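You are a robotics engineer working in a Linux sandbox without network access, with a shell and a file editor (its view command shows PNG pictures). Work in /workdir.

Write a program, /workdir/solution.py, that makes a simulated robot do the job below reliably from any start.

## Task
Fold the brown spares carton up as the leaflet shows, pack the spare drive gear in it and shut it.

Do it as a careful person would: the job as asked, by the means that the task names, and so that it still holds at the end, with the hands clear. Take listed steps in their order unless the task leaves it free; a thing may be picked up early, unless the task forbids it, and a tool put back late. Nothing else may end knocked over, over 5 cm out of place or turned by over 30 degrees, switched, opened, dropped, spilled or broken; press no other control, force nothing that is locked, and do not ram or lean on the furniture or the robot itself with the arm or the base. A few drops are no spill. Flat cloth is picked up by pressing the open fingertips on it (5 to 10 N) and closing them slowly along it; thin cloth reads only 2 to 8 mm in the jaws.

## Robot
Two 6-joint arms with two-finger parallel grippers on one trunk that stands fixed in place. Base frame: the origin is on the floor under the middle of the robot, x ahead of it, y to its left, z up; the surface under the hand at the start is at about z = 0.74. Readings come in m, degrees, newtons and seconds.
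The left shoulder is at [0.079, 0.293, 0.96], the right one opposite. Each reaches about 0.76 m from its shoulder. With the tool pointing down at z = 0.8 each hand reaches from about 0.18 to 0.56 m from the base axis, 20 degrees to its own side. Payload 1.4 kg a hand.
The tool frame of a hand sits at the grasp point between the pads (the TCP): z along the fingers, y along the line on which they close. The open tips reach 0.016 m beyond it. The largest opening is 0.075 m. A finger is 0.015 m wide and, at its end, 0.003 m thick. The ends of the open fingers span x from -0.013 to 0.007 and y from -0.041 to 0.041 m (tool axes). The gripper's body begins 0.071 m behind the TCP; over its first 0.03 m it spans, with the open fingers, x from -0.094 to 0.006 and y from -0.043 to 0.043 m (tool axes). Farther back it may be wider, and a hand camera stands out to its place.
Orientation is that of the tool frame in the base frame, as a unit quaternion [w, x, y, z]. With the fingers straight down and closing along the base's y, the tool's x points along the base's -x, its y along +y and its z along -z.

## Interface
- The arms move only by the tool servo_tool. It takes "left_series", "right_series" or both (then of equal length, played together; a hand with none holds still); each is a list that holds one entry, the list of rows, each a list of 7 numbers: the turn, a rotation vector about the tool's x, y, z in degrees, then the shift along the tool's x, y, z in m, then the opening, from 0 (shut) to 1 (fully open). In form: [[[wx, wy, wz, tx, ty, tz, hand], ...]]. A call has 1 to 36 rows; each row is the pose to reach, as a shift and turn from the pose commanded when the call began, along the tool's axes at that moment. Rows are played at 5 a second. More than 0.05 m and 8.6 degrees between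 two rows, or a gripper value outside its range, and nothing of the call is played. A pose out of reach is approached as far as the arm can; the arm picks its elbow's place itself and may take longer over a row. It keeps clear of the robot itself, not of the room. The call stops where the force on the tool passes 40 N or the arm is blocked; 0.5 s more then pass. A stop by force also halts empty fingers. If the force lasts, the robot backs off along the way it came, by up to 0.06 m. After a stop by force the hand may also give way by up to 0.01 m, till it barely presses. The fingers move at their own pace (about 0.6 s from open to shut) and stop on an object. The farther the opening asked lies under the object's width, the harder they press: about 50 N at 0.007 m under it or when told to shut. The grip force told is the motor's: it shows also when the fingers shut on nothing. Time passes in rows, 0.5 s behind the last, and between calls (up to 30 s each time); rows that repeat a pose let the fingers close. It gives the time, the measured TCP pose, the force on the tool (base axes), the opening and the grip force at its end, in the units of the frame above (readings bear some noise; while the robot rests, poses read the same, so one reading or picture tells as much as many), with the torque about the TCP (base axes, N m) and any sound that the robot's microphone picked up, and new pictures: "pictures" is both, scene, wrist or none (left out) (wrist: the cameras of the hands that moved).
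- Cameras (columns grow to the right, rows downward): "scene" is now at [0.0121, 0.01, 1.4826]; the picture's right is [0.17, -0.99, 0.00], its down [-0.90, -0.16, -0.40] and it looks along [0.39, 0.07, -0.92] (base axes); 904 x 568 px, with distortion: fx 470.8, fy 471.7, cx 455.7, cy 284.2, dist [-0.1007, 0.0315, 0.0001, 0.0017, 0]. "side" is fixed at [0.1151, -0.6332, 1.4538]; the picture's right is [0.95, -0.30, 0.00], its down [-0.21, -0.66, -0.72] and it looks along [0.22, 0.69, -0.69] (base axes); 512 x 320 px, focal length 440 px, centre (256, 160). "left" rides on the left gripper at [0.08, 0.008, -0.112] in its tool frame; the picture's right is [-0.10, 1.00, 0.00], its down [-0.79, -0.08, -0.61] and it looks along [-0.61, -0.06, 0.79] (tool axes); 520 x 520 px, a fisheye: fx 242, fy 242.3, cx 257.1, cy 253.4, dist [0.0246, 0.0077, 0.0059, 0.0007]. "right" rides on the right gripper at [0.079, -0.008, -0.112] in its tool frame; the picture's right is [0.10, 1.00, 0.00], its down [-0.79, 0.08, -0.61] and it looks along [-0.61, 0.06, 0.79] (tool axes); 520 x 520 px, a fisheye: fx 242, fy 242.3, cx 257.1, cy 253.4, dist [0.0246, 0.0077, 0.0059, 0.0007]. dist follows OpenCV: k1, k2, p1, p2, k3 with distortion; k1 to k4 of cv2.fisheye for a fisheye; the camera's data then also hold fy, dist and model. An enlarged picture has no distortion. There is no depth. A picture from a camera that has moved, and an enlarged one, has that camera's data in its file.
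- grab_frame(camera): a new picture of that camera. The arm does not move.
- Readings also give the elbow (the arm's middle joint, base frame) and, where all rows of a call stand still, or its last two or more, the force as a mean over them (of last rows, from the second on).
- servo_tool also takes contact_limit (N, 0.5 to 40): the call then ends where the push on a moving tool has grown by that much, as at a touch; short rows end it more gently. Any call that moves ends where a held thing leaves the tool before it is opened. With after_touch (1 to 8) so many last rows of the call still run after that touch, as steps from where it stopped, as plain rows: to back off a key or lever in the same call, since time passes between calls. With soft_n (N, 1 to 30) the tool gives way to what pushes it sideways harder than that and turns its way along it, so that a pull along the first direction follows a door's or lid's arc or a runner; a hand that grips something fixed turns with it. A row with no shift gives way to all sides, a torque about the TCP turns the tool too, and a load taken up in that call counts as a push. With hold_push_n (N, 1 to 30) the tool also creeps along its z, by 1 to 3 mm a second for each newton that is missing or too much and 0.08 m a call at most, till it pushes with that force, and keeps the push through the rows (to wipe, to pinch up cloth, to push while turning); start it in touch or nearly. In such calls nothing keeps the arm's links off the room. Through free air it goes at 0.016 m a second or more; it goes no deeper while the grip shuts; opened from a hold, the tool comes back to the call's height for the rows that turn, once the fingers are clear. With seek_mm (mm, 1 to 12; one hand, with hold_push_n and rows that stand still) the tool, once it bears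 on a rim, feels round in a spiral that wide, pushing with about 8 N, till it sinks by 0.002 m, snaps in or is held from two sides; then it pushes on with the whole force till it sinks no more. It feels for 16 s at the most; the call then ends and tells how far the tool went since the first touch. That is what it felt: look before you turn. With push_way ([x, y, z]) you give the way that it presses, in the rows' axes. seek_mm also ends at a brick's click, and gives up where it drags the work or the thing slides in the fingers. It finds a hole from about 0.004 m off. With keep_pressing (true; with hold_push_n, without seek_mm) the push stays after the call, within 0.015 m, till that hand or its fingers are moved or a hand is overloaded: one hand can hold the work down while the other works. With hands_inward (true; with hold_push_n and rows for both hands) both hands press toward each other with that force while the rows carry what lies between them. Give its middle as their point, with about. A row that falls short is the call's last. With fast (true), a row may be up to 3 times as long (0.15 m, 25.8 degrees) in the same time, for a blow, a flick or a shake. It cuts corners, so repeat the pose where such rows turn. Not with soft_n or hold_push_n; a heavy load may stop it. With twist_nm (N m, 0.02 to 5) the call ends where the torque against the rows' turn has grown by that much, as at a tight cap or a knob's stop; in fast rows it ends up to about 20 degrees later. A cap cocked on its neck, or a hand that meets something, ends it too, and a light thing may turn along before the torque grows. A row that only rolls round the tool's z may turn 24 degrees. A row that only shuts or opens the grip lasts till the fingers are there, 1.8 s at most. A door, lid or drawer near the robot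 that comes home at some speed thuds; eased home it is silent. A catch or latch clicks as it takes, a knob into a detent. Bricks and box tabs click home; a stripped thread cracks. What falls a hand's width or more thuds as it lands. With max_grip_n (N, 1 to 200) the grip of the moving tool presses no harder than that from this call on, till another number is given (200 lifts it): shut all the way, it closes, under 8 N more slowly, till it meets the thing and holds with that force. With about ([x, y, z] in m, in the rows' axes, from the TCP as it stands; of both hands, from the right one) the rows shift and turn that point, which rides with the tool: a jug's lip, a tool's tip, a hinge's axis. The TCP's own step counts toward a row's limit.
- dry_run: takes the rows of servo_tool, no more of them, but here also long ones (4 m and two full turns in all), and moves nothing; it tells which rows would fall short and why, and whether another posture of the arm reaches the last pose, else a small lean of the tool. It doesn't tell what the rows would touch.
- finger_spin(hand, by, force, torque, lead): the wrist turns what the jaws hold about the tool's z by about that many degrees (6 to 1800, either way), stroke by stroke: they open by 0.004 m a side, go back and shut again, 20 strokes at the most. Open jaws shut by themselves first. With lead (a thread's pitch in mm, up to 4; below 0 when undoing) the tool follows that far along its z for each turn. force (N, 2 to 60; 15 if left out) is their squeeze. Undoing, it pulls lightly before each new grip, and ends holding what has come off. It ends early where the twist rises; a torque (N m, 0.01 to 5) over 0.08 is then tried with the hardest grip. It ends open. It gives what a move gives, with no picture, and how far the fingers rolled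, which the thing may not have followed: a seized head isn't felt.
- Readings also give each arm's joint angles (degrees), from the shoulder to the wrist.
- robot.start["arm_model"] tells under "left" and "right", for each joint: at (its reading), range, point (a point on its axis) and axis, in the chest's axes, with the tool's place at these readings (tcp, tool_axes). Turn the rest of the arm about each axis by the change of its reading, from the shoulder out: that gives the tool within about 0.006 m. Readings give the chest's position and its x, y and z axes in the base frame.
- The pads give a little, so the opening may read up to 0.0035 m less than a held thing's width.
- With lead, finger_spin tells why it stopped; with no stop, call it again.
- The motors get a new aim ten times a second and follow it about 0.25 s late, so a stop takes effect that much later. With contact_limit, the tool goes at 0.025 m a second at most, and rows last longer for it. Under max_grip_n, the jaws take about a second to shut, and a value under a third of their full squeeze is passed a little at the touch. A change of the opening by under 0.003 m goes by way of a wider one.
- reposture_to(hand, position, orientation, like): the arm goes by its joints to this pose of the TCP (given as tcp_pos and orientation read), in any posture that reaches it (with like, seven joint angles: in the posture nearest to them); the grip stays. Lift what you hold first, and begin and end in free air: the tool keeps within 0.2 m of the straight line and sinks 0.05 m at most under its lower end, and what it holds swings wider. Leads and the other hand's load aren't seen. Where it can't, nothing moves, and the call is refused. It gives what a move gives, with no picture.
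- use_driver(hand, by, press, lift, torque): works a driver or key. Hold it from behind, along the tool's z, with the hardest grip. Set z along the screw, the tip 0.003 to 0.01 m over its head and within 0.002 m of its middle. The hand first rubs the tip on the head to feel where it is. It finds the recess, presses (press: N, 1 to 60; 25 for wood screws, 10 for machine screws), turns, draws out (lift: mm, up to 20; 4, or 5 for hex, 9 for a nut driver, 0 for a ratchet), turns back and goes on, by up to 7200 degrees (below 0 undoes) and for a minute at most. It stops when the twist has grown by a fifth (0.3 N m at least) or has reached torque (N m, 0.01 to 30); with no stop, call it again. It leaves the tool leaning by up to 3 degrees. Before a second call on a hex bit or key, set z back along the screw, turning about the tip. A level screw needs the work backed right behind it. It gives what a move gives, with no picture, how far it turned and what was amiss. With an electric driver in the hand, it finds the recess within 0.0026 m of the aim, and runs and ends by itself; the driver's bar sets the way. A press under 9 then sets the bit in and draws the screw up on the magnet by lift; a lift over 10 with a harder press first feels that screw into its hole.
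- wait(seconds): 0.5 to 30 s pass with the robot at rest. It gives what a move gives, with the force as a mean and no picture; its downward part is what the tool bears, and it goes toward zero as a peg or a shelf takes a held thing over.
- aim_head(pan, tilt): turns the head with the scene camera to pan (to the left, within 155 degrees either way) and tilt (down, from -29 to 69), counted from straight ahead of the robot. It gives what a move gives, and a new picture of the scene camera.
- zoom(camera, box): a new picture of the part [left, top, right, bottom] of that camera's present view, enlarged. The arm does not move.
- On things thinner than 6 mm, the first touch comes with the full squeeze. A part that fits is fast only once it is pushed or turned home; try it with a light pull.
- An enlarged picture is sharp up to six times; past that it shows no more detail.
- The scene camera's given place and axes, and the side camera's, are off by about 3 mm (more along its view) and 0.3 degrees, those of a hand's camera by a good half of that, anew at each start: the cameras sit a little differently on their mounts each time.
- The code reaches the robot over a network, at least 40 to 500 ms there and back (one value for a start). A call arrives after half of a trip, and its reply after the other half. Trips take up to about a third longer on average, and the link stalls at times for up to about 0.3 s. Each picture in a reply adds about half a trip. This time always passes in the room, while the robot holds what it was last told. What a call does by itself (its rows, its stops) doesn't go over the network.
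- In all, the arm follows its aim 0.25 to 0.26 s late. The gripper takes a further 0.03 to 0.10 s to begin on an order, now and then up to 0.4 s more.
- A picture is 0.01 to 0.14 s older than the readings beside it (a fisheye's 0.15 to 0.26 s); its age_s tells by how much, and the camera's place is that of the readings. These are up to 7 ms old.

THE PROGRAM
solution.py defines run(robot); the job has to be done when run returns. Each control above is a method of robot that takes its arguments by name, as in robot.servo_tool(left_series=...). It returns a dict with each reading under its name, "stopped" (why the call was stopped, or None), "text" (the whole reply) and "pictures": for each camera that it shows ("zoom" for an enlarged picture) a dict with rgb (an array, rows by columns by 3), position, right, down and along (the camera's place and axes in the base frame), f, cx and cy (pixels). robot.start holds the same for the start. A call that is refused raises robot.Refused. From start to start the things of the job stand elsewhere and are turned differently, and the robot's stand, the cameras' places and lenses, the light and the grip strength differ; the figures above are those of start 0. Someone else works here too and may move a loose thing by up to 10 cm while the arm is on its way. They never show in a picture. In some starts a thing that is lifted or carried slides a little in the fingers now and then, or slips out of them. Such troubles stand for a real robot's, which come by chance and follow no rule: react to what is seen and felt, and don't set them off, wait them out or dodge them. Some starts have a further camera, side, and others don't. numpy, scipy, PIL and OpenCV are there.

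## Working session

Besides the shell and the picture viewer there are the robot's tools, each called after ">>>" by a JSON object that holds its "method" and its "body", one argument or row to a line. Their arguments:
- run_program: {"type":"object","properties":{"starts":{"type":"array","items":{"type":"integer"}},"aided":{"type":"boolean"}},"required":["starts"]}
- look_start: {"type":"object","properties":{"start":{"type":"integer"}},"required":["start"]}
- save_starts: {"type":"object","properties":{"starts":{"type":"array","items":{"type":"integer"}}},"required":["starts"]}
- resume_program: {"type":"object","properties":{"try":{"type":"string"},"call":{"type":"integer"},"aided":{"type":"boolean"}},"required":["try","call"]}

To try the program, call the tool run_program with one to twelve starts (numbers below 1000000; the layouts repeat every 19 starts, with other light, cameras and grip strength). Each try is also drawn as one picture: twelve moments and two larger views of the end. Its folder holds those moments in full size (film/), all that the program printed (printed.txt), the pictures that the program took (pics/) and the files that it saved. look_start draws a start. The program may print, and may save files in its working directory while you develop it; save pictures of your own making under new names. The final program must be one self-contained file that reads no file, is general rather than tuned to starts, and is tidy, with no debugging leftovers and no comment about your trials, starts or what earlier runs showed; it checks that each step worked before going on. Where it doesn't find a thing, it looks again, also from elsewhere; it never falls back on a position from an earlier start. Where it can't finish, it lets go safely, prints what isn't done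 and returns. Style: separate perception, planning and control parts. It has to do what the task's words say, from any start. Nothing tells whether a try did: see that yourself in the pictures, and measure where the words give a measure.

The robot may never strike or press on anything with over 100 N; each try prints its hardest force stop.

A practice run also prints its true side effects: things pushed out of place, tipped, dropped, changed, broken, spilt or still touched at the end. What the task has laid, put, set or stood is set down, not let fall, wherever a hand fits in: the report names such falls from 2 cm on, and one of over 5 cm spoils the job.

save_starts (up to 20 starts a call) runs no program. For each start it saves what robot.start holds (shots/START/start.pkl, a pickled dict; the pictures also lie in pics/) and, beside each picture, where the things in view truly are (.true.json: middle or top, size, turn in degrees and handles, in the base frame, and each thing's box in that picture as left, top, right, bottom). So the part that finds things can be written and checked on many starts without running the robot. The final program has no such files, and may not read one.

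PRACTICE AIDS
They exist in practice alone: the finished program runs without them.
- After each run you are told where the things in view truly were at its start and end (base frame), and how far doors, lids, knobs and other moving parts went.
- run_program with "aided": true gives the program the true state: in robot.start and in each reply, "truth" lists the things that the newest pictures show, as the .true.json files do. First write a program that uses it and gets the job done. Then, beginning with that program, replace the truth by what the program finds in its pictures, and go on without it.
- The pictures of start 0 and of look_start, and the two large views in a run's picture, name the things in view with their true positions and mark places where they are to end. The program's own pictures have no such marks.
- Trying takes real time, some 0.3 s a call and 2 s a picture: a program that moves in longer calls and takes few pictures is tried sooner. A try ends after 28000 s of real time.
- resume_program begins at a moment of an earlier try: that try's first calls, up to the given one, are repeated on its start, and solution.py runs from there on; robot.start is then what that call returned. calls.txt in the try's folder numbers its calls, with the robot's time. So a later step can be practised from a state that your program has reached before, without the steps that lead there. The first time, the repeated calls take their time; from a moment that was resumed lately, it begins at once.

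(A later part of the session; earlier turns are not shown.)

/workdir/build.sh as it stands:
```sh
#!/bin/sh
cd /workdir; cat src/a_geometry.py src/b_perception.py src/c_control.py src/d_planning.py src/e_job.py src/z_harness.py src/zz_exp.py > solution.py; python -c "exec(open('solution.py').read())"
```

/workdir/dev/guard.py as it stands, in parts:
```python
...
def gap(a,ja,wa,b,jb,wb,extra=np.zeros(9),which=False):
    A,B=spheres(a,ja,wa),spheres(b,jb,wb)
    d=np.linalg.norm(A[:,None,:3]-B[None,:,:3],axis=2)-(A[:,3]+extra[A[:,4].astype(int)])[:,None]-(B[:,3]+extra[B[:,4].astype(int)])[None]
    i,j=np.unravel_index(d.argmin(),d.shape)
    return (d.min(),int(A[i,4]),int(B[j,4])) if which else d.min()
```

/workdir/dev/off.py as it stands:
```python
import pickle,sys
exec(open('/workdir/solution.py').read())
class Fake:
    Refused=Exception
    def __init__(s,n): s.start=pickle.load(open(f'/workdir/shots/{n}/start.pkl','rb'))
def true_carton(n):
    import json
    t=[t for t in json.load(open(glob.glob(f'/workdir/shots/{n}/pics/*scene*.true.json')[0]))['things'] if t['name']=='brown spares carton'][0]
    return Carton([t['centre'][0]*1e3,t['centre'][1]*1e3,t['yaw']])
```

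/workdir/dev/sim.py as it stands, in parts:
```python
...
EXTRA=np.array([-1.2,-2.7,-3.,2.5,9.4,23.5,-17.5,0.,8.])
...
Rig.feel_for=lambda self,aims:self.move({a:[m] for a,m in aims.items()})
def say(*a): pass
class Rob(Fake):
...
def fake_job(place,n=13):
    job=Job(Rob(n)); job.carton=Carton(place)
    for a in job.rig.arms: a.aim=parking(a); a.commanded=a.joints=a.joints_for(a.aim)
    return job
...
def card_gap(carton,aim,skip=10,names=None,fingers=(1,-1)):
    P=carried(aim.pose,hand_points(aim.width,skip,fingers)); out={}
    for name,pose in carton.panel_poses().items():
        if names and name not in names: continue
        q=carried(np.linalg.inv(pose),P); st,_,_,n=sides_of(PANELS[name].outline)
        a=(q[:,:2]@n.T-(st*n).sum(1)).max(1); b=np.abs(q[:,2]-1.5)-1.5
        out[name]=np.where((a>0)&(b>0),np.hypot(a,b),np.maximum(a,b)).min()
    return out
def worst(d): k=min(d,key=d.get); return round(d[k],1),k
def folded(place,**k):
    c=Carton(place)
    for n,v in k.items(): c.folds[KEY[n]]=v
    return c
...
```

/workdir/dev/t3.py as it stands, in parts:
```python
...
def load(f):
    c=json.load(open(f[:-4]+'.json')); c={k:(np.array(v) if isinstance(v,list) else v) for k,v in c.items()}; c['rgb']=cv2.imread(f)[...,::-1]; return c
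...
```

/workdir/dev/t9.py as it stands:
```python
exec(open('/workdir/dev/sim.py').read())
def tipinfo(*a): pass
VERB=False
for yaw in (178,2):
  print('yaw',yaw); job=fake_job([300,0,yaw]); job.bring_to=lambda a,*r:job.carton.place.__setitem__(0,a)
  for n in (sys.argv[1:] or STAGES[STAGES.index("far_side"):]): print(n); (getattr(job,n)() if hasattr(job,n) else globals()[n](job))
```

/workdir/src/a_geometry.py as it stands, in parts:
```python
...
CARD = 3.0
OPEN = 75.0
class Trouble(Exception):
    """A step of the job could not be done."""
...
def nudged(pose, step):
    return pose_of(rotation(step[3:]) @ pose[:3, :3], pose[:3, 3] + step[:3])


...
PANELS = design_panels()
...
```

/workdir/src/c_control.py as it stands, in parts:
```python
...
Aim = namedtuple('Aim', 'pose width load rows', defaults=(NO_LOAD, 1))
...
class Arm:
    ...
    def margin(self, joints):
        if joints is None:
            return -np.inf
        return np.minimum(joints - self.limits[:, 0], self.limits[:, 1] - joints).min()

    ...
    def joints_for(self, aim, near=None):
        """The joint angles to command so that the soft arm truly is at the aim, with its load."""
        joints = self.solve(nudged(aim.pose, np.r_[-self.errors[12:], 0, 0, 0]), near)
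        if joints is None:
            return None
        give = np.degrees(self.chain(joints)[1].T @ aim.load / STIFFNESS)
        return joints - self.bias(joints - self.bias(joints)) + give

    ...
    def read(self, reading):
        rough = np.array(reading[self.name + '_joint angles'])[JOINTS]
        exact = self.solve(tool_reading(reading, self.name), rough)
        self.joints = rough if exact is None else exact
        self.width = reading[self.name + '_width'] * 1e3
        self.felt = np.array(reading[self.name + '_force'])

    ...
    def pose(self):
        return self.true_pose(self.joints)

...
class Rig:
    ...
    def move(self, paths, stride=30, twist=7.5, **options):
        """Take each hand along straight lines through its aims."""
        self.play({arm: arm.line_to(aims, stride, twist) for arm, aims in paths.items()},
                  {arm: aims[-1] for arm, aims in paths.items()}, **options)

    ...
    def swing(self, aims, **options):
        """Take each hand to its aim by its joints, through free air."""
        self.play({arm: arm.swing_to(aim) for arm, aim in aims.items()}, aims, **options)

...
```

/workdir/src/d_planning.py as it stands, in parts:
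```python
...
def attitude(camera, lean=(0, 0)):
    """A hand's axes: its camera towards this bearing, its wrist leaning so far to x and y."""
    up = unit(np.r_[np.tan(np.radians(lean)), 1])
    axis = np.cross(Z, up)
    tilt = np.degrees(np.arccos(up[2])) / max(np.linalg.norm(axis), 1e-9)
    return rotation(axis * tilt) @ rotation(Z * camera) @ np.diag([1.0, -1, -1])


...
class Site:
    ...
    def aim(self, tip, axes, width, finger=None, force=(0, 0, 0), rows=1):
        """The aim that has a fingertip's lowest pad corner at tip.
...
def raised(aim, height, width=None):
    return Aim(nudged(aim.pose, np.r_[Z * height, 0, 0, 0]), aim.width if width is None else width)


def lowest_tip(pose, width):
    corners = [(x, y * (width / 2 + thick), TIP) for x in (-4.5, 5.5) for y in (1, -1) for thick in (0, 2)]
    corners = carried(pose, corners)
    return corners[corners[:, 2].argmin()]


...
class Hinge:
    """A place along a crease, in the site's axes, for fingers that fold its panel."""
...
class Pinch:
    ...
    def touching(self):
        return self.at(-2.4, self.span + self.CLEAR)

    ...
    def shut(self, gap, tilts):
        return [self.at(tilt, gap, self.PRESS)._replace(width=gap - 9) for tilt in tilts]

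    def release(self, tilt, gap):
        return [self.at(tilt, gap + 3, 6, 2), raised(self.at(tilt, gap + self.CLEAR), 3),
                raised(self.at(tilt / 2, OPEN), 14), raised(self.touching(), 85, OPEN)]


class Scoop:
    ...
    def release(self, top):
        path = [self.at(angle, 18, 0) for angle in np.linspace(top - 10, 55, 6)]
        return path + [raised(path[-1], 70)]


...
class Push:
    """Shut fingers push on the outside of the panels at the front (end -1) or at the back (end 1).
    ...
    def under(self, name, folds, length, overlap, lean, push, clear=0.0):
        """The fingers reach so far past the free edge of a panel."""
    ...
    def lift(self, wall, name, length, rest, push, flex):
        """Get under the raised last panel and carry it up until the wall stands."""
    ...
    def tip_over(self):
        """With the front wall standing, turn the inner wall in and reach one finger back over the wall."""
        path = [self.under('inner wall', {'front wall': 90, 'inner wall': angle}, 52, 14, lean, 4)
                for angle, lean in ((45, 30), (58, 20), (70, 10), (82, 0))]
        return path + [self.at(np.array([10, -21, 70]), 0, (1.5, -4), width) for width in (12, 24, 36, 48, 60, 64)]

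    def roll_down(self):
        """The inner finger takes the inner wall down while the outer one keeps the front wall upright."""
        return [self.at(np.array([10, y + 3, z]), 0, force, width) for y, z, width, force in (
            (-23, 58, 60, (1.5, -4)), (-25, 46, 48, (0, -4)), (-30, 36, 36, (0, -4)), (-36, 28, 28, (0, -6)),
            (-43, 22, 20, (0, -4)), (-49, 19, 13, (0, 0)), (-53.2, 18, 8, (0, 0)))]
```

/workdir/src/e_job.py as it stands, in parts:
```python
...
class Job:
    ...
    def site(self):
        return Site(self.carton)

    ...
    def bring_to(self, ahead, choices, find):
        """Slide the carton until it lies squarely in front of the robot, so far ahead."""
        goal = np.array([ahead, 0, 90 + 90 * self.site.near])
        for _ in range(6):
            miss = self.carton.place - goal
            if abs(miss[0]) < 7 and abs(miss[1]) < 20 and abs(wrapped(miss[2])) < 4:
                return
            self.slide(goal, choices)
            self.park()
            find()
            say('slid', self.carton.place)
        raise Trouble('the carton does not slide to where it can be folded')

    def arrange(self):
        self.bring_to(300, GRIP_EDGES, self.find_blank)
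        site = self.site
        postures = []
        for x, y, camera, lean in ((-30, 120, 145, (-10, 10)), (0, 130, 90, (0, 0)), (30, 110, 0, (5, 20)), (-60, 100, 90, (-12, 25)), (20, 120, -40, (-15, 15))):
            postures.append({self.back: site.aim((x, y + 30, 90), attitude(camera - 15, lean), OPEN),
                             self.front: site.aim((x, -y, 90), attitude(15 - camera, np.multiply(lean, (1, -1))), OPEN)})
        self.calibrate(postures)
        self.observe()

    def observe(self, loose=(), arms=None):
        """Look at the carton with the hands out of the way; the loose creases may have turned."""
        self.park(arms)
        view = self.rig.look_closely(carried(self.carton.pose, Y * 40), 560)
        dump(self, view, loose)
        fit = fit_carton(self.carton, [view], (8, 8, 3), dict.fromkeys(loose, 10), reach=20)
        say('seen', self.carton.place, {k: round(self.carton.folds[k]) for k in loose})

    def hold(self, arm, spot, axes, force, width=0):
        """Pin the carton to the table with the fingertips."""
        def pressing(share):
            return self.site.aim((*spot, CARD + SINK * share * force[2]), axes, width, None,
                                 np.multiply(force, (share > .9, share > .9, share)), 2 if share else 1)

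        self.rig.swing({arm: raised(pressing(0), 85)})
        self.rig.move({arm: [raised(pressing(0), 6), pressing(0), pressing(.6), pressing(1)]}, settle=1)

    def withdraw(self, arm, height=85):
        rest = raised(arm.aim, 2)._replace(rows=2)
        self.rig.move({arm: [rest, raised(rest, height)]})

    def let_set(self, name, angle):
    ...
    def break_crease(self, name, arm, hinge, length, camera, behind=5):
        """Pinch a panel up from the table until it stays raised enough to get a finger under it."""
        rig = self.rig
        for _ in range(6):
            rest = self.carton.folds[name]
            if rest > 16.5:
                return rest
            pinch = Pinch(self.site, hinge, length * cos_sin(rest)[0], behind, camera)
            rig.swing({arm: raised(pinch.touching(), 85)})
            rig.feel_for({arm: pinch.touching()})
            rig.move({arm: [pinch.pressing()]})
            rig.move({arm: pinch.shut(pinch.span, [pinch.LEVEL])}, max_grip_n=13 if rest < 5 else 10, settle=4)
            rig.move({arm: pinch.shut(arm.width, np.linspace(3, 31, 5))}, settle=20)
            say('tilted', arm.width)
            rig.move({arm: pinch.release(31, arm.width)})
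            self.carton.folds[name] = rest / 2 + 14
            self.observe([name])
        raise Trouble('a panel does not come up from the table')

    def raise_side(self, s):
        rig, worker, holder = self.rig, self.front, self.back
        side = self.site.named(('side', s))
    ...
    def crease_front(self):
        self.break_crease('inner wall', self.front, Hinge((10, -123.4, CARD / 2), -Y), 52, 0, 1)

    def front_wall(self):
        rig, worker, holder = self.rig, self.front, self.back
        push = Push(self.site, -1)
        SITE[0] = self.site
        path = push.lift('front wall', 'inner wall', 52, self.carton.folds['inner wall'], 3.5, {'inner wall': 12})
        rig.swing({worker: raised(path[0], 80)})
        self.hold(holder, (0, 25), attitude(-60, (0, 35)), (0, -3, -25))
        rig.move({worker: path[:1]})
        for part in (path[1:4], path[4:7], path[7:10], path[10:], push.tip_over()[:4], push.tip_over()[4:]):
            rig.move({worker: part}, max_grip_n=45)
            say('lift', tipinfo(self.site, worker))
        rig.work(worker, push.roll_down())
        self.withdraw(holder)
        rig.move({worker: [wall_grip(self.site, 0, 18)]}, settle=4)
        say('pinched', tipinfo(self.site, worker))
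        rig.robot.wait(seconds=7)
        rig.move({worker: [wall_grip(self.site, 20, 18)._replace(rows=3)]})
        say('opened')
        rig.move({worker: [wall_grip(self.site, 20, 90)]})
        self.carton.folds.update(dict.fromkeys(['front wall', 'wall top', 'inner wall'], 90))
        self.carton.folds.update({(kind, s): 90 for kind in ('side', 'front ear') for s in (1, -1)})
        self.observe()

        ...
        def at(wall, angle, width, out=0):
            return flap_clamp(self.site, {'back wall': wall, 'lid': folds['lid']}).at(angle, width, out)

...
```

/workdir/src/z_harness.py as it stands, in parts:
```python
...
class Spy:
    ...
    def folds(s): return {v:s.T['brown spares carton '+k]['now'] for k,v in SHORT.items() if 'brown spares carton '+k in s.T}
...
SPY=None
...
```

View /workdir/runs/040_start8/film.png

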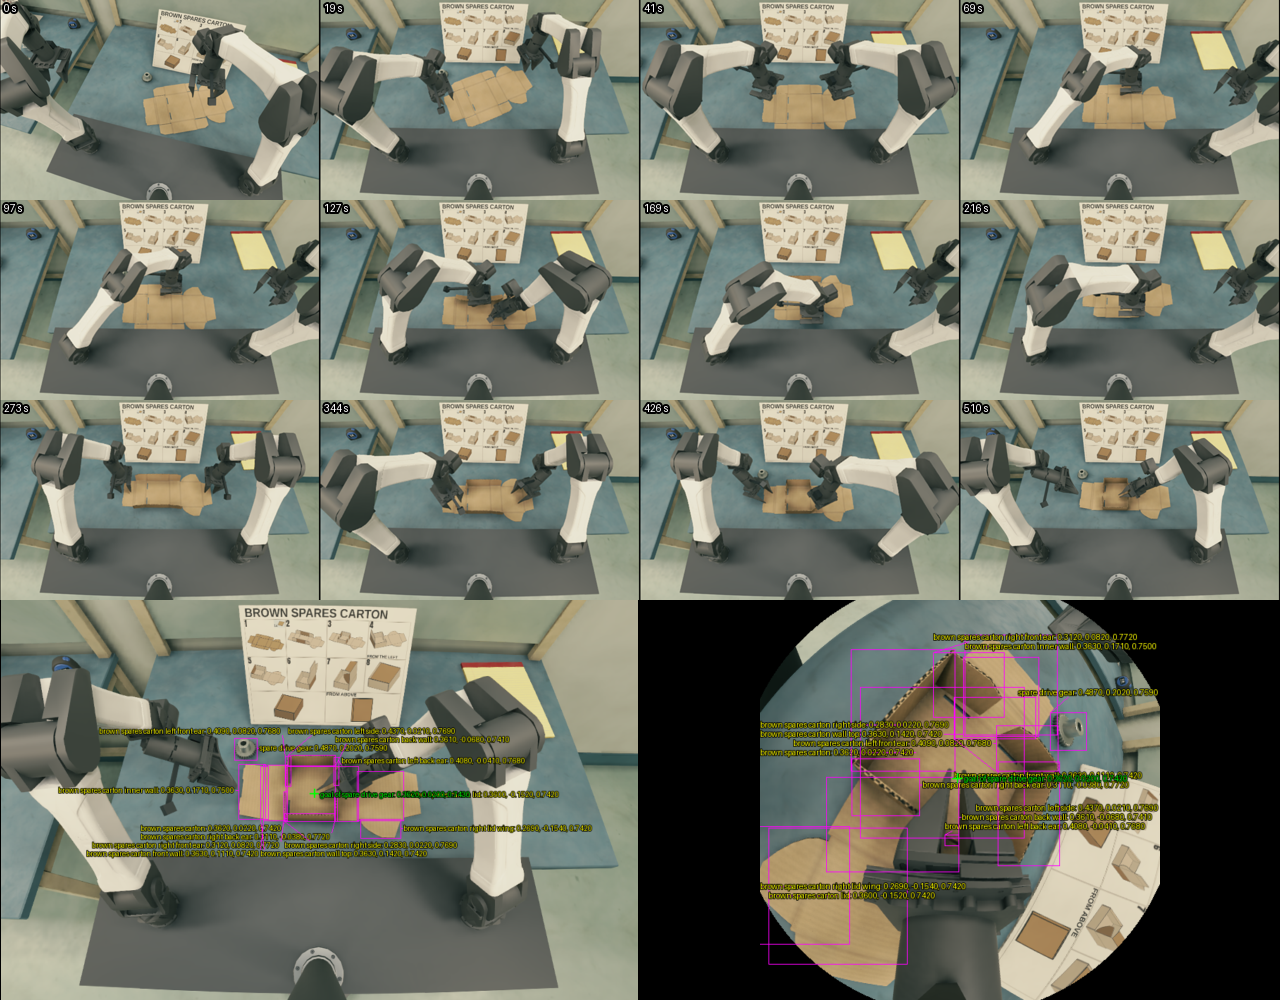

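```bash
cd /workdir && sed -n 1,200p runs/040_start8/printed.txt | cut -c1-170 | sed -n 18,62p; python - <<'E'
import pickle,numpy as np
np.set_printoptions(precision=1,suppress=True,linewidth=200)
for r in ('040_start13','040_start8'):
    L=pickle.load(open(f'runs/{r}/log.pkl','rb')); print(r)
    L=[l for l in L if l[0]=='left']
    print([(i,round(l[5][2])) for i,l in enumerate(L) if l[1] and np.linalg.norm(l[5])>18])
    if '13' in r:
        for l in L[-6:]: print(l[2],l[3]-l[2],l[5])
E
```

```text
[43] seen [279.4  -4.7 179.9] {('side', -1): 17} | @=(285, 2, 742, 181, 0)
[48] bent tip [-50.9 -32.   22.7] off [-4.5  1.   4. ] F [-2.1  0.2 13.6] w 41.0 | LFE=-9 LBE=-9 LS=140 @=(285, 2, 741, 181, 0)
[53] seen [279.4  -4.2 180. ] {('side', -1): 83} | LFE=-1 LBE=-1 LS=83 @=(285, 3, 741, 181, 0)
  cpu 0.7
[54] CHECKPOINT after far_side call 54 | LFE=-1 LBE=-1 RBE=1 LS=83 WT=1 @=(285, 3, 741, 181, 0)
   touch right 0.5 6.1
   touch left -1.9 8.4
[59] squeezed tip [   4.1 -175.7    0. ] off [-0.9  1.5  0.6] F [ 2.8 -4.6  1.4] w 45.0 tip [ -4.7 274.4  -0.1] off [ 0.2 -2.9  0.5] F [2.7 5.7 1.6] w 45.4 | WT=0 @=(285,
[60] moved tip [  -4.2 -174.2    8.2] off [0.7 3.1 1.9] F [ 4. -5.  1.] w 45.0 tip [  4.8 274.5   6.8] off [-0.2 -2.6  0.5] F [3.7 5.3 1.2] w 45.4 | FW=2 BW=1 LID=2 @=(36
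[64] seen [360.4  -1.1 180.2] {} | FW=1 BW=0 LID=0 @=(366, 7, 742, 181, 0)
[64] slid [360.4  -1.1 180.2] |
   touch left 2.7 9.9
[70] tilted 45.400000000000006 | RS=9 FW=0 @=(363, 7, 742, 181, 0)
[73] seen [364.8  -0.2 179.9] {('side', 1): 8} | LS=82 @=(371, 8, 741, 180, 0)
   touch left -0.3 4.2
[80] tilted 49.7 | RS=11 @=(369, 8, 742, 180, 0)
[83] seen [368.8   0.8 179.3] {('side', 1): 8} | @=(375, 9, 742, 180, 0)
   touch left 0.2 3.3
[89] tilted 50.4 | RS=46 @=(371, 9, 741, 180, 0)
[92] seen [369.9   1.6 179.4] {('side', 1): 22} | RS=22 @=(376, 10, 742, 180, 0)
[97] bent tip [ 47.3 -33.4  23.2] off [ 1.5 -0.5  4.6] F [ 4.8 -1.1 15.1] w 40.0 | RFE=-9 RBE=-9 RS=140 @=(376, 10, 741, 180, 0)
[102] seen [370.3   2.7 179.2] {('side', 1): 84} | RFE=-6 RBE=-6 RS=84
  cpu 1.3
[103] CHECKPOINT after near_side call 103 | LFE=-1 RFE=-6 LBE=-1 RBE=-6 LS=82 RS=84 @=(376, 10, 741, 180, 0)
   touch right -0.1 3.7
   touch left -2.4 3.7
[108] squeezed tip [   5.3 -173.7    0.2] off [0.4 3.8 1. ] F [-3.8 -5.8  0.7] w 45.7 tip [ -4.9 274.5   0.7] off [ 0.1 -2.7  1.4] F [-1.7  6.  -1.1] w 45.4 | @=(376, 9, 
[109] moved tip [  -4.6 -175.     7.7] off [0.4 2.4 1.4] F [-4.5 -3.7 -1.5] w 45.4 tip [ -3.8 273.8   6.2] off [ 1.  -3.4 -0.1] F [-2.1  4.4 -0.4] w 45.4 | FW=1 BW=1 LID=
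[113] seen [338.8  -0.5 180.1] {} | BW=0 LID=0 @=(345, 7, 742, 181, 0)
[113] slid [338.8  -0.5 180.1] |
[117] clamped tip [ -88.3 -110.8   33.4] off [-0.2 -0.4  1.2] F [ 0.5 -0.6 -0.6] w 2.5 | LFE=-8 LS=87 BW=-1 LID=1
[118] turned tip [-50.5 -12.4  35.2] off [-0.  -0.1  1.7] F [ 4.3 -4.4  2.2] w 2.5 | LFE=146 LS=88 BW=0 LID=0 @=(345, 7, 741, 181, 0)
[120] let go | LFE=86 LS=84 @=(345, 7, 742, 181, 0)
[122] clamped tip [  87.6 -109.6   32.7] off [-0.5  0.8  0.5] F [-0.3 -0.3  1.6] w 2.2 | RFE=-8 RS=88 BW=-1 LID=1
[123] turned tip [ 37.  -91.4  34.3] off [ 1.  -0.2  0.3] F [ 3.7 -2.   0.1] w 2.2 | RFE=54 RS=89 LID=0
[125] let go | RFE=30 RS=84 LID=1
[128] clamped tip [ 62.1 -92.5  35.9] off [ 0.2 -0.3  1.4] F [ 0.4 -1.  -0.4] w 2.2 | RS=88 BW=0 LID=0
[129] turned tip [ 57.9 -24.5  36.6] off [-1.4  0.9  2.1] F [-1.6  2.1  4.5] w 2.2 | RFE=146 LS=83 @=(345, 7, 741, 181, 0)
[131] let go | RFE=86 RS=85
[134] seen [339.4  -0.7 179.9] {('front ear', -1): 85, ('front ear', 1): 87} | @=(345, 7, 742, 181, 0)
  cpu 0.8
[135] CHECKPOINT after front_ears call 135 | LFE=86 RFE=86 LBE=-1 RBE=-6 LS=83 RS=85 FW=1 @=(345, 7, 742, 181, 0)
[139] clamped tip [-89.8 111.7  34.6] off [-1.7  1.3  2.4] F [1.3 0.6 0.3] w 2.2 | LBE=-8 LS=87 RS=84 FW=-1 IW=1
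[140] turned tip [-49.5   9.3  36.7] off [ 0.9 -2.9  3.2] F [4.2 1.6 6. ] w 2.2 | LBE=145 LS=88 FW=0 IW=0
[142] let go | LBE=86 LS=84
040_start13
[(20, 22), (21, 22), (28, 24), (29, 23), (30, 18), (53, 25)]
[-35.    5.3 114.2  56.3  87.8  10.7] [ 0.4 -0.9  0.5  0.1 -0.1  0.3] [2.8 1.9 0.7]
[ 62.8  32.7  93.3  48.8  90.  -27.2] [ 0.5  0.2 -0.2  0.2 -0.   0.7] [-3.2  5.9 -0.1]
[ 62.8  41.3  99.1  34.4  90.  -27.2] [ 0.4  0.5 -0.7  0.1  0.   0.6] [-0.8  1.2  2. ]
[ 62.8  42.6  99.5  32.8  90.  -27.2] [ 0.3 -0.1 -0.8  1.2  0.   0.6] [-0.8  1.5 11.5]
[ 63.3  43.3 101.   31.   85.2 -26.3] [-0.  -1.4 -0.8  1.6  4.  -0.5] [ 3.4 -0.3 24.6]
[ 63.   41.6 100.   32.6  90.4 -27.2] [0. 0. 0. 0. 0. 0.] [-0.2  0.9  7.4]
040_start8
[(21, 24), (22, 22), (29, 25), (30, 24), (31, 18), (54, 24), (55, 24), (63, 26), (64, 24), (71, 25), (72, 24), (110, 23), (128, 26), (129, 25), (130, 19), (136, 25), (137, 25), (138, 22)]
```

```bash
cd /workdir && cat > dev/t17.py <<'E'
exec(open('/workdir/dev/sim.py').read())
job=fake_job([340,0,180]); site=job.site; W,H=job.front,job.back
c=folded([340,0,180],LS=84,RS=84,LFE=86,RFE=86,LBE=86,RBE=86)
push=Push(site,-1); path=push.lift('front wall','inner wall',52,18,3.5,{'inner wall':12})[8::2]+push.tip_over()[1::2]+push.roll_down()[::2]
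JW=[(W.joints_for(a),a.width) for a in path]
names=[k for k in PANELS if k!='floor' and not isinstance(k,str) and k[0]!='wing']
print(worst(card_gap(c,site.aim((0,25,3),attitude(-60,(0,35)),0),10,names)))
R=[]
for cam in (-40,-20,0,20,40,150,180):
  for lx in (-15,0,15,30):
    for ly in (10,16,22,28,34):
      ax=attitude(cam,(lx,ly)); 
      a=site.aim((0,22,3),ax,0); j=H.joints_for(a)
      if H.margin(j)<8: continue
      for x in (-15,0,15,30):
        for y in (14,22):
          a=site.aim((x,y,3),ax,0,None,(0,0,-25)); g=worst(card_gap(c,a,10,names))[0]
          if g<3: continue
          j=H.joints_for(a); ag=min(gap(W,jw,w,H,j,0,EXTRA) for jw,w in JW)
          R.append((min(g*2,ag),g,round(ag),cam,lx,ly,x,y,round(H.margin(j))))
for r in sorted(R)[::-1][:16]: print(r)
E
time python dev/t17.py
```

```text
(np.float64(-1.2), ('back ear', -1))
(np.float64(13.039481244621228), np.float64(7.1), 13, 20, 30, 34, -15, 14, 40)
(np.float64(11.6), np.float64(5.8), 18, 40, 0, 34, 15, 22, 57)
(np.float64(10.8), np.float64(5.4), 14, 150, 0, 34, -15, 14, 16)
(np.float64(10.246966467309704), np.float64(7.5), 10, 40, 30, 34, -15, 22, 39)
(np.float64(9.4), np.float64(4.7), 18, 20, 15, 34, 0, 14, 48)
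(np.float64(9.270621280582603), np.float64(8.5), 9, 40, 0, 34, 15, 14, 58)
(np.float64(6.914590602138979), np.float64(8.0), 7, 40, 15, 34, 0, 22, 47)
(np.float64(6.8), np.float64(3.4), 12, 0, 30, 28, -15, 14, 41)
(np.float64(6.388313606669655), np.float64(5.9), 6, 20, 15, 28, 0, 22, 50)
(np.float64(6.3487506392200075), np.float64(10.5), 6, 40, 30, 34, -15, 14, 40)
(np.float64(5.687486730744375), np.float64(4.5), 6, 20, 15, 28, -15, 14, 55)
(np.float64(4.128921175777123), np.float64(8.0), 4, 20, 30, 28, -15, 22, 42)
(np.float64(3.3729804800835197), np.float64(3.9), 3, 0, 30, 22, -15, 22, 43)
(np.float64(3.290770140571979), np.float64(7.3), 3, 20, 0, 28, 15, 14, 62)
(np.float64(2.508337164706216), np.float64(7.0), 3, 150, 0, 28, -15, 22, 15)
(np.float64(2.0991710289372385), np.float64(6.0), 2, -20, 30, 10, 30, 14, 41)
real	0m6.953s
user	0m6.953s
sys	0m0.093s
```

```bash
cd /workdir && cat > dev/t17.py <<'E'
exec(open('/workdir/dev/sim.py').read())
job=fake_job([340,0,180]); site=job.site; W,H=job.front,job.back
c=folded([340,0,180],LS=86,RS=86,LFE=86,RFE=86,LBE=86,RBE=86)
push=Push(site,-1); path=push.lift('front wall','inner wall',52,18,3.5,{'inner wall':12})[10::2]+push.tip_over()[1::2]+push.roll_down()[::2]
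JW=[(W.joints_for(a),a.width) for a in path]
names=[k for k in PANELS if k!='floor' and not isinstance(k,str) and k[0]!='wing']
R=[]
for cam in (20,40,60,80,100,120,140):
  for lx in (-40,-25,-10,5,20,35,45):
    for ly in (20,28,36,44):
      ax=attitude(cam,(lx,ly)); 
      a=site.aim((0,22,3),ax,0); j=H.joints_for(a)
      if H.margin(j)<8: continue
      for x in (-30,-15,0,15,30):
        for y in (10,18,26):
          a=site.aim((x,y,3),ax,0,None,(0,0,-25)); g=worst(card_gap(c,a,10,names))[0]
          if g<4: continue
          j=H.joints_for(a); ag=min(gap(W,jw,w,H,j,0,EXTRA,True)+(i,) for i,(jw,w) in enumerate(JW))
          R.append((float(min(g*2.5,ag[0]).round()),float(g),round(ag[0]),ag[1:],cam,lx,ly,x,y,round(H.margin(j))))
for r in sorted(R)[::-1][:14]: print(r)
E
time python dev/t17.py
```

```text
(14.0, 8.3, 14, (1, 6, 3), 40, 45, 36, -30, 10, 35)
(14.0, 6.8, 14, (1, 6, 3), 60, 45, 36, -30, 10, 36)
(14.0, 5.7, 17, (5, 6, 9), 120, -10, 36, 0, 26, 39)
(14.0, 5.6, 14, (4, 6, 3), 60, 35, 36, -15, 18, 35)
(14.0, 5.6, 14, (1, 6, 3), 80, 35, 36, -15, 10, 36)
(14.0, 5.4, 16, (5, 6, 3), 20, 20, 36, 0, 10, 44)
(13.0, 5.5, 13, (1, 5, 3), 140, -10, 36, -15, 10, 22)
(13.0, 5.2, 19, (4, 6, 3), 40, 35, 36, -15, 18, 36)
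(13.0, 5.2, 19, (1, 6, 3), 40, 45, 36, -30, 18, 34)
(13.0, 5.2, 15, (1, 5, 3), 140, -25, 36, 15, 18, 14)
(13.0, 5.1, 19, (5, 6, 8), 40, 5, 36, 15, 18, 51)
(12.0, 6.2, 12, (4, 6, 3), 40, 45, 28, -30, 26, 36)
(12.0, 4.8, 16, (1, 6, 3), 60, 45, 36, -30, 18, 34)
(12.0, 4.8, 13, (5, 6, 8), 120, 5, 36, -15, 26, 44)
real	0m16.816s
user	0m16.939s
sys	0m0.032s
```

```bash
cd /workdir && sed -i 's/self.hold(holder, (0, 25), attitude(-60, (0, 35)), (0, -3, -25))/self.hold(holder, (15, 20), attitude(40, (3, 35)), (0, -3, -24))/' src/e_job.py && ./build.sh && python dev/t9.py front_wall
```

```text
yaw 178
front_wall
!! front_wall:1300 rows 8 gap 8(5, 6) body 192 far 350 margin 40 l4
!! front_wall:1300 rows 12 gap 9(5, 6) body 193 far 347 margin 40 l4
!! work:686 rows 2 gap 17(0, 1) body 193 far 350 margin 43 l4
!! work:686 rows 2 gap 11(5, 6) body 193 far 352 margin 45 l4
!! work:686 rows 2 gap 7(5, 6) body 193 far 355 margin 46 l4
!! work:686 rows 2 gap 7(5, 6) body 193 far 357 margin 48 l4
!! work:686 rows 2 gap 9(5, 6) body 193 far 359 margin 50 l4
!! work:686 rows 2 gap 11(5, 6) body 193 far 359 margin 51 l4
!! work:686 rows 2 gap 13(5, 6) body 193 far 359 margin 51 l4
!! withdraw:1204 rows 5 gap 2(5, 1) body 200 far 349 margin 44 r3
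!! front_wall:1304 rows 1 gap 3(5, 1) body 193 far 359 margin 51 l4
!! front_wall:1307 rows 3 gap 3(5, 1) body 193 far 359 margin 51 l4
!! front_wall:1309 rows 3 gap 2(5, 1) body 193 far 353 margin 37 l4
yaw 2
front_wall
!! front_wall:1300 rows 8 gap 15(5, 1) body 192 far 350 margin 40 r4
!! front_wall:1300 rows 12 gap 15(1, 0) body 193 far 347 margin 40 r4
!! work:686 rows 2 gap 17(1, 0) body 193 far 350 margin 43 r4
!! work:686 rows 2 gap 16(5, 5) body 193 far 355 margin 47 r4
!! work:686 rows 2 gap 16(5, 5) body 193 far 357 margin 48 r4
!! work:686 rows 2 gap 16(5, 5) body 193 far 359 margin 50 r4
!! work:686 rows 2 gap 18(5, 5) body 193 far 359 margin 51 r4
!! withdraw:1204 rows 5 gap 2(1, 5) body 200 far 349 margin 44 l3
!! front_wall:1304 rows 1 gap 3(1, 5) body 193 far 359 margin 51 r4
!! front_wall:1307 rows 3 gap 3(1, 5) body 193 far 359 margin 51 r4
!! front_wall:1309 rows 3 gap 2(1, 5) body 193 far 353 margin 37 r4
```

>>> {"method": "resume_program", "body": {
  "try": "040_start8",
  "call": 176,
  "aided": true
}}

```text
start 8: the program ran to its end; ended at 668 s after 72 calls; force stops 0; side effects: spares carton roll is still touched; spares carton inner is still touched; picture: runs/041_start8/film.png
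truly, at the start (base frame, m): brown spares carton middle [0.36, -0.005, 0.741], turned -156.0 degrees; spare drive gear middle [0.487, 0.202, 0.759], turned -17.0 degrees; brown spares carton inside top [0.361, -0.007, 0.743], turned -156.0 degrees; brown spares carton right back ear middle [0.3, -0.127, 0.741], turned to 0.0 degrees (shut 90.0, open 0.0); brown spares carton back wall middle [0.396, -0.087, 0.741], turned to -0.0 degrees (shut 90.0, open 0.0); brown spares carton right side middle [0.265, -0.047, 0.741], turned to -0.0 degrees (shut 90.0, open 0.0); brown spares carton right lid wing middle [0.346, -0.203, 0.741], turned to 0.0 degrees (shut 90.0, open 0.0); brown spares carton lid middle [0.43, -0.164, 0.741], turned to -0.0 degrees (shut 90.0, open 0.0); brown spares carton right front ear middle [0.23, 0.034, 0.741], turned to -0.0 degrees (shut 90.0, open 0.0); brown spares carton front wall middle [0.324, 0.077, 0.741], turned to -0.0 degrees (shut 90.0, open 0.0); brown spares carton left back ear middle [0.491, -0.044, 0.741], turned to 0.0 degrees (shut 90.0, open 0.0); brown spares carton left side middle [0.456, 0.037, 0.741], turned to -0.0 degrees (shut 90.0, open 0.0); brown spares carton wall top middle [0.312, 0.105, 0.741], turned to -0.0 degrees (shut 90.0, open 0.0); brown spares carton left lid wing middle [0.515, -0.13, 0.741], turned to 0.0 degrees (shut 90.0, open 0.0); brown spares carton lid flap middle [0.461, -0.236, 0.741], turned to -0.0 degrees (shut 90.0, open 0.0); brown spares carton inner wall middle [0.3, 0.133, 0.741], turned to -0.0 degrees (shut 90.0, open 0.0)
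truly, at the end (base frame, m): brown spares carton middle [0.331, -0.009, 0.742], turned 163.0 degrees; spare drive gear middle [0.487, 0.202, 0.759], turned -17.0 degrees; brown spares carton inside top [0.331, -0.01, 0.744], turned 163.0 degrees; brown spares carton inner wall middle [0.365, 0.102, 0.796], turned to 41.6 degrees (shut 90.0, open 0.0); brown spares carton wall top middle [0.365, 0.101, 0.766], turned to 25.8 degrees (shut 90.0, open 0.0); brown spares carton front wall middle [0.357, 0.074, 0.753], turned to 24.4 degrees (shut 90.0, open 0.0); brown spares carton right front ear middle [0.301, 0.064, 0.772], turned to 85.3 degrees (shut 90.0, open 0.0); brown spares carton left front ear middle [0.398, 0.037, 0.772], turned to 79.9 degrees (shut 90.0, open 0.0); brown spares carton left back ear middle [0.362, -0.081, 0.773], turned to 84.7 degrees (shut 90.0, open 0.0); brown spares carton left side middle [0.407, -0.032, 0.77], turned to 83.7 degrees (shut 90.0, open 0.0); brown spares carton right side middle [0.256, 0.015, 0.77], turned to 84.5 degrees (shut 90.0, open 0.0); brown spares carton left lid wing middle [0.367, -0.204, 0.742], turned to 0.3 degrees (shut 90.0, open 0.0); brown spares carton back wall middle [0.305, -0.094, 0.743], turned to -1.0 degrees (shut 90.0, open 0.0); brown spares carton right back ear middle [0.266, -0.052, 0.773], turned to 85.0 degrees (shut 90.0, open 0.0); brown spares carton lid middle [0.28, -0.174, 0.742], turned to -0.1 degrees (shut 90.0, open 0.0); brown spares carton lid flap middle [0.258, -0.248, 0.752], turned to 27.0 degrees (shut 90.0, open 0.0)
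truly, parts that move: brown spares carton right back ear turns from 90 (shut) to 0 (open) degrees: 0 at the start, -18.8 to 145.7 on the way, 85 at the end; brown spares carton back wall turns from 90 (shut) to 0 (open) degrees: -0 at the start, -1.1 to 1.4 on the way, -1 at the end; brown spares carton right side turns from 90 (shut) to 0 (open) degrees: -0 at the start, -0 to 143.1 on the way, 84.5 at the end; brown spares carton right lid wing turns from 90 (shut) to 0 (open) degrees: 0 at the start, 0 to 0.3 on the way, 0.3 at the end; brown spares carton lid turns from 90 (shut) to 0 (open) degrees: -0 at the start, -0.2 to 2 on the way, -0.1 at the end; brown spares carton right front ear turns from 90 (shut) to 0 (open) degrees: -0 at the start, -18.8 to 146 on the way, 85.3 at the end; brown spares carton front wall turns from 90 (shut) to 0 (open) degrees: -0 at the start, -3.2 to 90.5 on the way, 24.4 at the end; brown spares carton left back ear turns from 90 (shut) to 0 (open) degrees: 0 at the start, -13.5 to 145.3 on the way, 84.7 at the end
66.8  33.6] off [-0.1 -0.2  5.6] F [-2.3 -0.4 17.1] w 29.2 | LS=85 RS=85 WT=17 IW=122
[191]   work tip [  5.4 -40.2  31. ] off [ 0.4 -0.5  9. ] F [-2.6 -2.3 23.1] w 22.7 | LS=86 RS=86 WT=28
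[192]   work tip [  5.6 -47.   27.8] off [ 0.6 -0.8  8.9] F [-2.1 -1.8 17.6] w 14.8 | LS=87 RS=87 WT=42 IW=124
[193]   work tip [  5.6 -52.   25.6] off [ 0.5 -1.5  7.7] F [-1.5 -2.4 14.3] w 9.7 | WT=54 IW=122
[195] pinched tip [  5.8 -53.1  24.8] off [ 0.7 -1.   6.9] F [ 1.1 -3.2 14.9] w 8.3 | LS=88 RS=88 WT=60 IW=120
[197] opened | WT=51 IW=113 @=(341, 12, 741, 181, 0)
[200] seen [337.8  14.4 179.5] {} | LFE=86 RFE=86 RBE=85 RS=85 FW=52 WT=33 IW=71 @=(344, 22, 742, 180, 0)
  cpu 0.4
[201] CHECKPOINT after front_wall call 201 | LFE=86 RFE=86 LBE=85 RBE=85 LS=88 RS=85 FW=52 WT=33 IW=71 @=(344, 22, 742, 180, 0)
   touch right -0.7 9.5
[208] tilted 43.2 | LS=84 FW=51 FL=35 @=(343, 19, 742, 180, 0)
[211] seen [335.9  16.3 179.6] {'flap': 12} | FL=15 @=(341, 23, 742, 180, 0)
   touch right 0.4 10.6
[217] tilted 42.1 | FL=17 @=(341, 21, 742, 180, 0)
[220] seen [334.9  17.6 179.5] {'flap': 13} | @=(340, 25, 742, 180, 0)
   touch right -0.2 5.1
[226] tilted 41.4 | FW=50 IW=70 FL=54 @=(340, 21, 742, 180, 0)
[229] seen [333.5  19.2 179.2] {'flap': 29} | FL=27 @=(339, 26, 742, 180, 0)
  cpu 0.7
[230] CHECKPOINT after crease_flap call 230 | LFE=86 RFE=86 LBE=85 RBE=85 LS=84 RS=85 FW=50 WT=33 IW=70 FL=27 @=(339, 26, 742, 180, 0)
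[234] tray tip [  5.2 -54.8  27.7] off [ 0.2  0.1 -0.3] F [-0.1  0.3  2.4] w 2.5 | LFE=80 RFE=85 FW=23 WT=24 IW=45 BW=-1 @=(338, -32, 742, 180, 1)
[236] lift tip [  5.3 234.8  91.4] off [ 0.4 -2.6  3.9] F [-1.5  1.8 -1.7] w 0.4 | @=(337, -32, 742, 180, 1)
[237] lift tip [  6.3 182.4 154.1] off [ 1.2 -1.9  2.8] F [ 1.   0.2 -1.8] w 0.4 |
[238] lift tip [ 14.7 108.7 189.4] off [-0.2 -1.1  1.9] F [ 3.4  1.1 -1.6] w 0.4 |
[239] lift tip [ 13.7   7.5 181.2] off [-1.3 -0.8 -0.9] F [ 3.5  2.1 -0.6] w 0.4 |
[241] let go |
  cpu 0.2
[242] CHECKPOINT after back_wall call 242 | LFE=80 RFE=85 LBE=85 RBE=85 LS=84 RS=85 FW=23 WT=24 IW=45 BW=-1 FL=27 @=(337, -32, 742, 180, 1)
[246] seen [334.4  29.7 168.5] {'back wall': 60, 'lid': 8} | FW=24 WT=26 IW=42 @=(331, -9, 742, 163, 1)
[248] clamped tip [-112.6  117.9  118. ] off [-1.1 -0.2  0. ] F [ 0.   0.4 -0.3] w 0.0 | RS=84
[248] FAILED Trouble('a panel is not where the fingers shut') ['run:1448', 'wings:1355', 'turn_panel:1263'] | LFE=80 RFE=85 LBE=85 RBE=85 LS=84 RS=84 FW=24 WT=26 IW=42 BW=-1 FL=27 @=(331, -9, 742, 163, 1)
```

```bash
cd /workdir; head -16 runs/041_start8/printed.txt | cut -c1-220; ls runs/041_start8/film runs/041_start8/pics
```

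```text
resumed /workdir/state/501.7_0.267_-0.436.pkl [ 0.   0.   0.1  0.1  0.2 -0.1 -0.1]
[181] lift tip [   6.4 -149.1   47. ] off [1.4 4.  4.5] F [-2.7 -1.2 -3.2] w 0.0 | LFE=86 RFE=86 LBE=85 RBE=86 LS=84 RS=85 FW=17 WT=6 IW=28 @=(341, 8, 741, 181, 0)
[182] lift tip [   5.6 -121.7   76.6] off [0.5 3.4 2.8] F [-2.2 -2.  -1.4] w 0.0 | FW=38 WT=8 IW=32
[183] lift tip [  5.4 -84.   94.2] off [0.4 4.2 1.7] F [-0.3 -2.4 -0.4] w 0.0 | FW=62
[184] lift tip [ 14.6 -45.2  95.3] off [-0.4  2.2  1.3] F [ 1.5 -2.3  1.7] w 0.0 | LFE=89 RFE=89 LS=83 RS=84 FW=86
[185] lift tip [ 12.8 -23.2  70.2] off [-2.1  5.6  0.1] F [ 1.6 -3.4  2.8] w 0.0 | LFE=91 RFE=91 FW=90 WT=14 IW=68
[186] lift tip [ 13.3 -84.3  68.2] off [-1.9  5.4 -1.2] F [-2.9  2.3  0.9] w 64.1 | LFE=89 RFE=89 FW=87 WT=11 IW=77
[187]   work tip [  4.4 -79.6  61.3] off [-0.9  5.1  4.1] F [ 3.8 -5.   9.5] w 60.1 | FW=86 IW=84
[188]   work tip [  4.7 -73.   54.3] off [-0.5  1.5  8.7] F [ 0.4 -6.6 23.2] w 47.5 | LFE=88 FW=83 IW=95
[189]   work tip [ 14.1 -66.6  36. ] off [-0.8  1.2  0.1] F [ 1.  -2.   4.4] w 35.6 | LFE=90 RFE=90 LS=84 FW=90 IW=121
[190]   work tip [ 15.  -66.8  33.6] off [-0.1 -0.2  5.6] F [-2.3 -0.4 17.1] w 29.2 | LS=85 RS=85 WT=17 IW=122
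[191]   work tip [  5.4 -40.2  31. ] off [ 0.4 -0.5  9. ] F [-2.6 -2.3 23.1] w 22.7 | LS=86 RS=86 WT=28
[192]   work tip [  5.6 -47.   27.8] off [ 0.6 -0.8  8.9] F [-2.1 -1.8 17.6] w 14.8 | LS=87 RS=87 WT=42 IW=124
[193]   work tip [  5.6 -52.   25.6] off [ 0.5 -1.5  7.7] F [-1.5 -2.4 14.3] w 9.7 | WT=54 IW=122
[195] pinched tip [  5.8 -53.1  24.8] off [ 0.7 -1.   6.9] F [ 1.1 -3.2 14.9] w 8.3 | LS=88 RS=88 WT=60 IW=120
[197] opened | WT=51 IW=113 @=(341, 12, 741, 181, 0)
runs/041_start8/film:
00_0s.png
01_26s.png
02_58s.png
03_97s.png
04_127s.png
05_161s.png
06_205s.png
07_258s.png
08_326s.png
09_450s.png
10_557s.png
11_668s.png

runs/041_start8/pics:
245_zoom.json
245_zoom.png
256_zoom.json
256_zoom.png
266_zoom.json
266_zoom.png
276_zoom.json
276_zoom.png
294_zoom.json
294_zoom.png
```

```bash
cd /workdir && python - <<'E'
s=open('src/e_job.py').read()
s=s.replace("""self.break_crease('inner wall', self.front, Hinge((10, -123.4, CARD / 2), -Y), 52, 0, 1)""","""self.break_crease('wall top', self.front, Hinge((10, -116.6, CARD / 2), -Y), 58.9, 0, 4)""")
s=s.replace("""push.lift('front wall', 'inner wall', 52, self.carton.folds['inner wall'], 3.5, {'inner wall': 12})""","""push.lift('front wall', 'wall top', 58.9, self.carton.folds['wall top'], 3.5, {'wall top': 18})""")
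s=s.replace("""        self.rig.move({arm: [rest, raised(rest, height)]})
""","""        self.rig.move({arm: [rest, drawn_back(rest, height)]})
""")
s=s.replace("""        self.rig.swing({arm: raised(pressing(0), 85)})
""","""        self.rig.swing({arm: drawn_back(pressing(0), 85)})
""")
s=s.replace("""        self.observe()

    def crease_flap(self):""","""        self.observe()
        if SPY.folds()['FW'] < 80:
            raise Trouble('dev')

    def crease_flap(self):""")
s=s.replace("""            rig.move({arm: [pinch.pressing()]})
            rig.move({arm: pinch.shut(pinch.span, [pinch.LEVEL])}, max_grip_n=13 if rest < 5 else 10, settle=4)
            rig.move({arm: pinch.shut(arm.width, np.linspace(3, 31, 5))}, settle=20)
            say('tilted', arm.width)
            rig.move({arm: pinch.release(31, arm.width)})
            self.carton.folds[name] = rest / 2 + 14
""","""            try:
                rig.move({arm: [pinch.pressing()]})
                rig.move({arm: pinch.shut(pinch.span, [pinch.LEVEL])}, max_grip_n=13 if rest < 5 else 10, settle=4)
                say('shut', arm.width, pinch.span)
                rig.move({arm: pinch.shut(arm.width, np.linspace(3, 31, 5))}, settle=20)
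                say('tilted', arm.width)
                rig.move({arm: pinch.release(31, arm.width)})
                self.carton.folds[name] = rest / 2 + 14
            except Trouble:
                rig.move({arm: [raised(arm.aim, 4, OPEN)._replace(rows=3), raised(pinch.touching(), 85, OPEN)]})
""")
s=s.replace("for _ in range(6):\n            rest = self.carton.folds[name]","for _ in range(8):\n            rest = self.carton.folds[name]")
open('src/e_job.py','w').write(s)
s=open('src/d_planning.py').read()
s=s.replace("""def lowest_tip(""","""def drawn_back(aim, height):
    \"\"\"The aim raised by this height, leaning half as far as the hand does.\"\"\"
    way = Z - aim.pose[:3, 2]
    return Aim(nudged(aim.pose, np.r_[way * height / way[2], 0, 0, 0]), aim.width)


def lowest_tip(""")
s=s.replace("""        path = [self.under('inner wall', {'front wall': 90, 'inner wall': angle}, 52, 14, lean, 4)
                for angle, lean in ((45, 30), (58, 20), (70, 10), (82, 0))]
        return path + [self.at(np.array([10, -21, 70]), 0, (1.5, -4), width) for width in (12, 24, 36, 48, 60, 64)]""","""        path = [self.under('wall top', {'front wall': 90, 'wall top': angle}, 58.9, 14, lean, 4)
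                for angle, lean in ((45, 30), (58, 20), (70, 10), (82, 0))]
        return path + [self.at(np.array([10, -18, 65]), 0, (1.5, -4), width) for width in (12, 24, 36, 48, 60, 64)]""")
open('src/d_planning.py','w').write(s)
E
./build.sh; sed -i 's/^def say(\*a): pass/def say(*a): pass\nclass SPY:\n    folds=staticmethod(lambda:{"FW":90})/' dev/sim.py; python dev/t9.py crease_front front_wall | awk '$6+0<8 || /yaw/'
```

```text
yaw 178
crease_front
front_wall
!! front_wall:1310 rows 8 gap 0(5, 6) body 192 far 351 margin 40 l4
!! front_wall:1310 rows 12 gap 2(5, 6) body 192 far 348 margin 41 l4
!! work:686 rows 2 gap 7(5, 6) body 193 far 355 margin 46 l4
!! work:686 rows 2 gap 7(5, 6) body 193 far 357 margin 48 l4
yaw 2
crease_front
front_wall
!! front_wall:1310 rows 8 gap 7(5, 5) body 192 far 351 margin 40 r4
```

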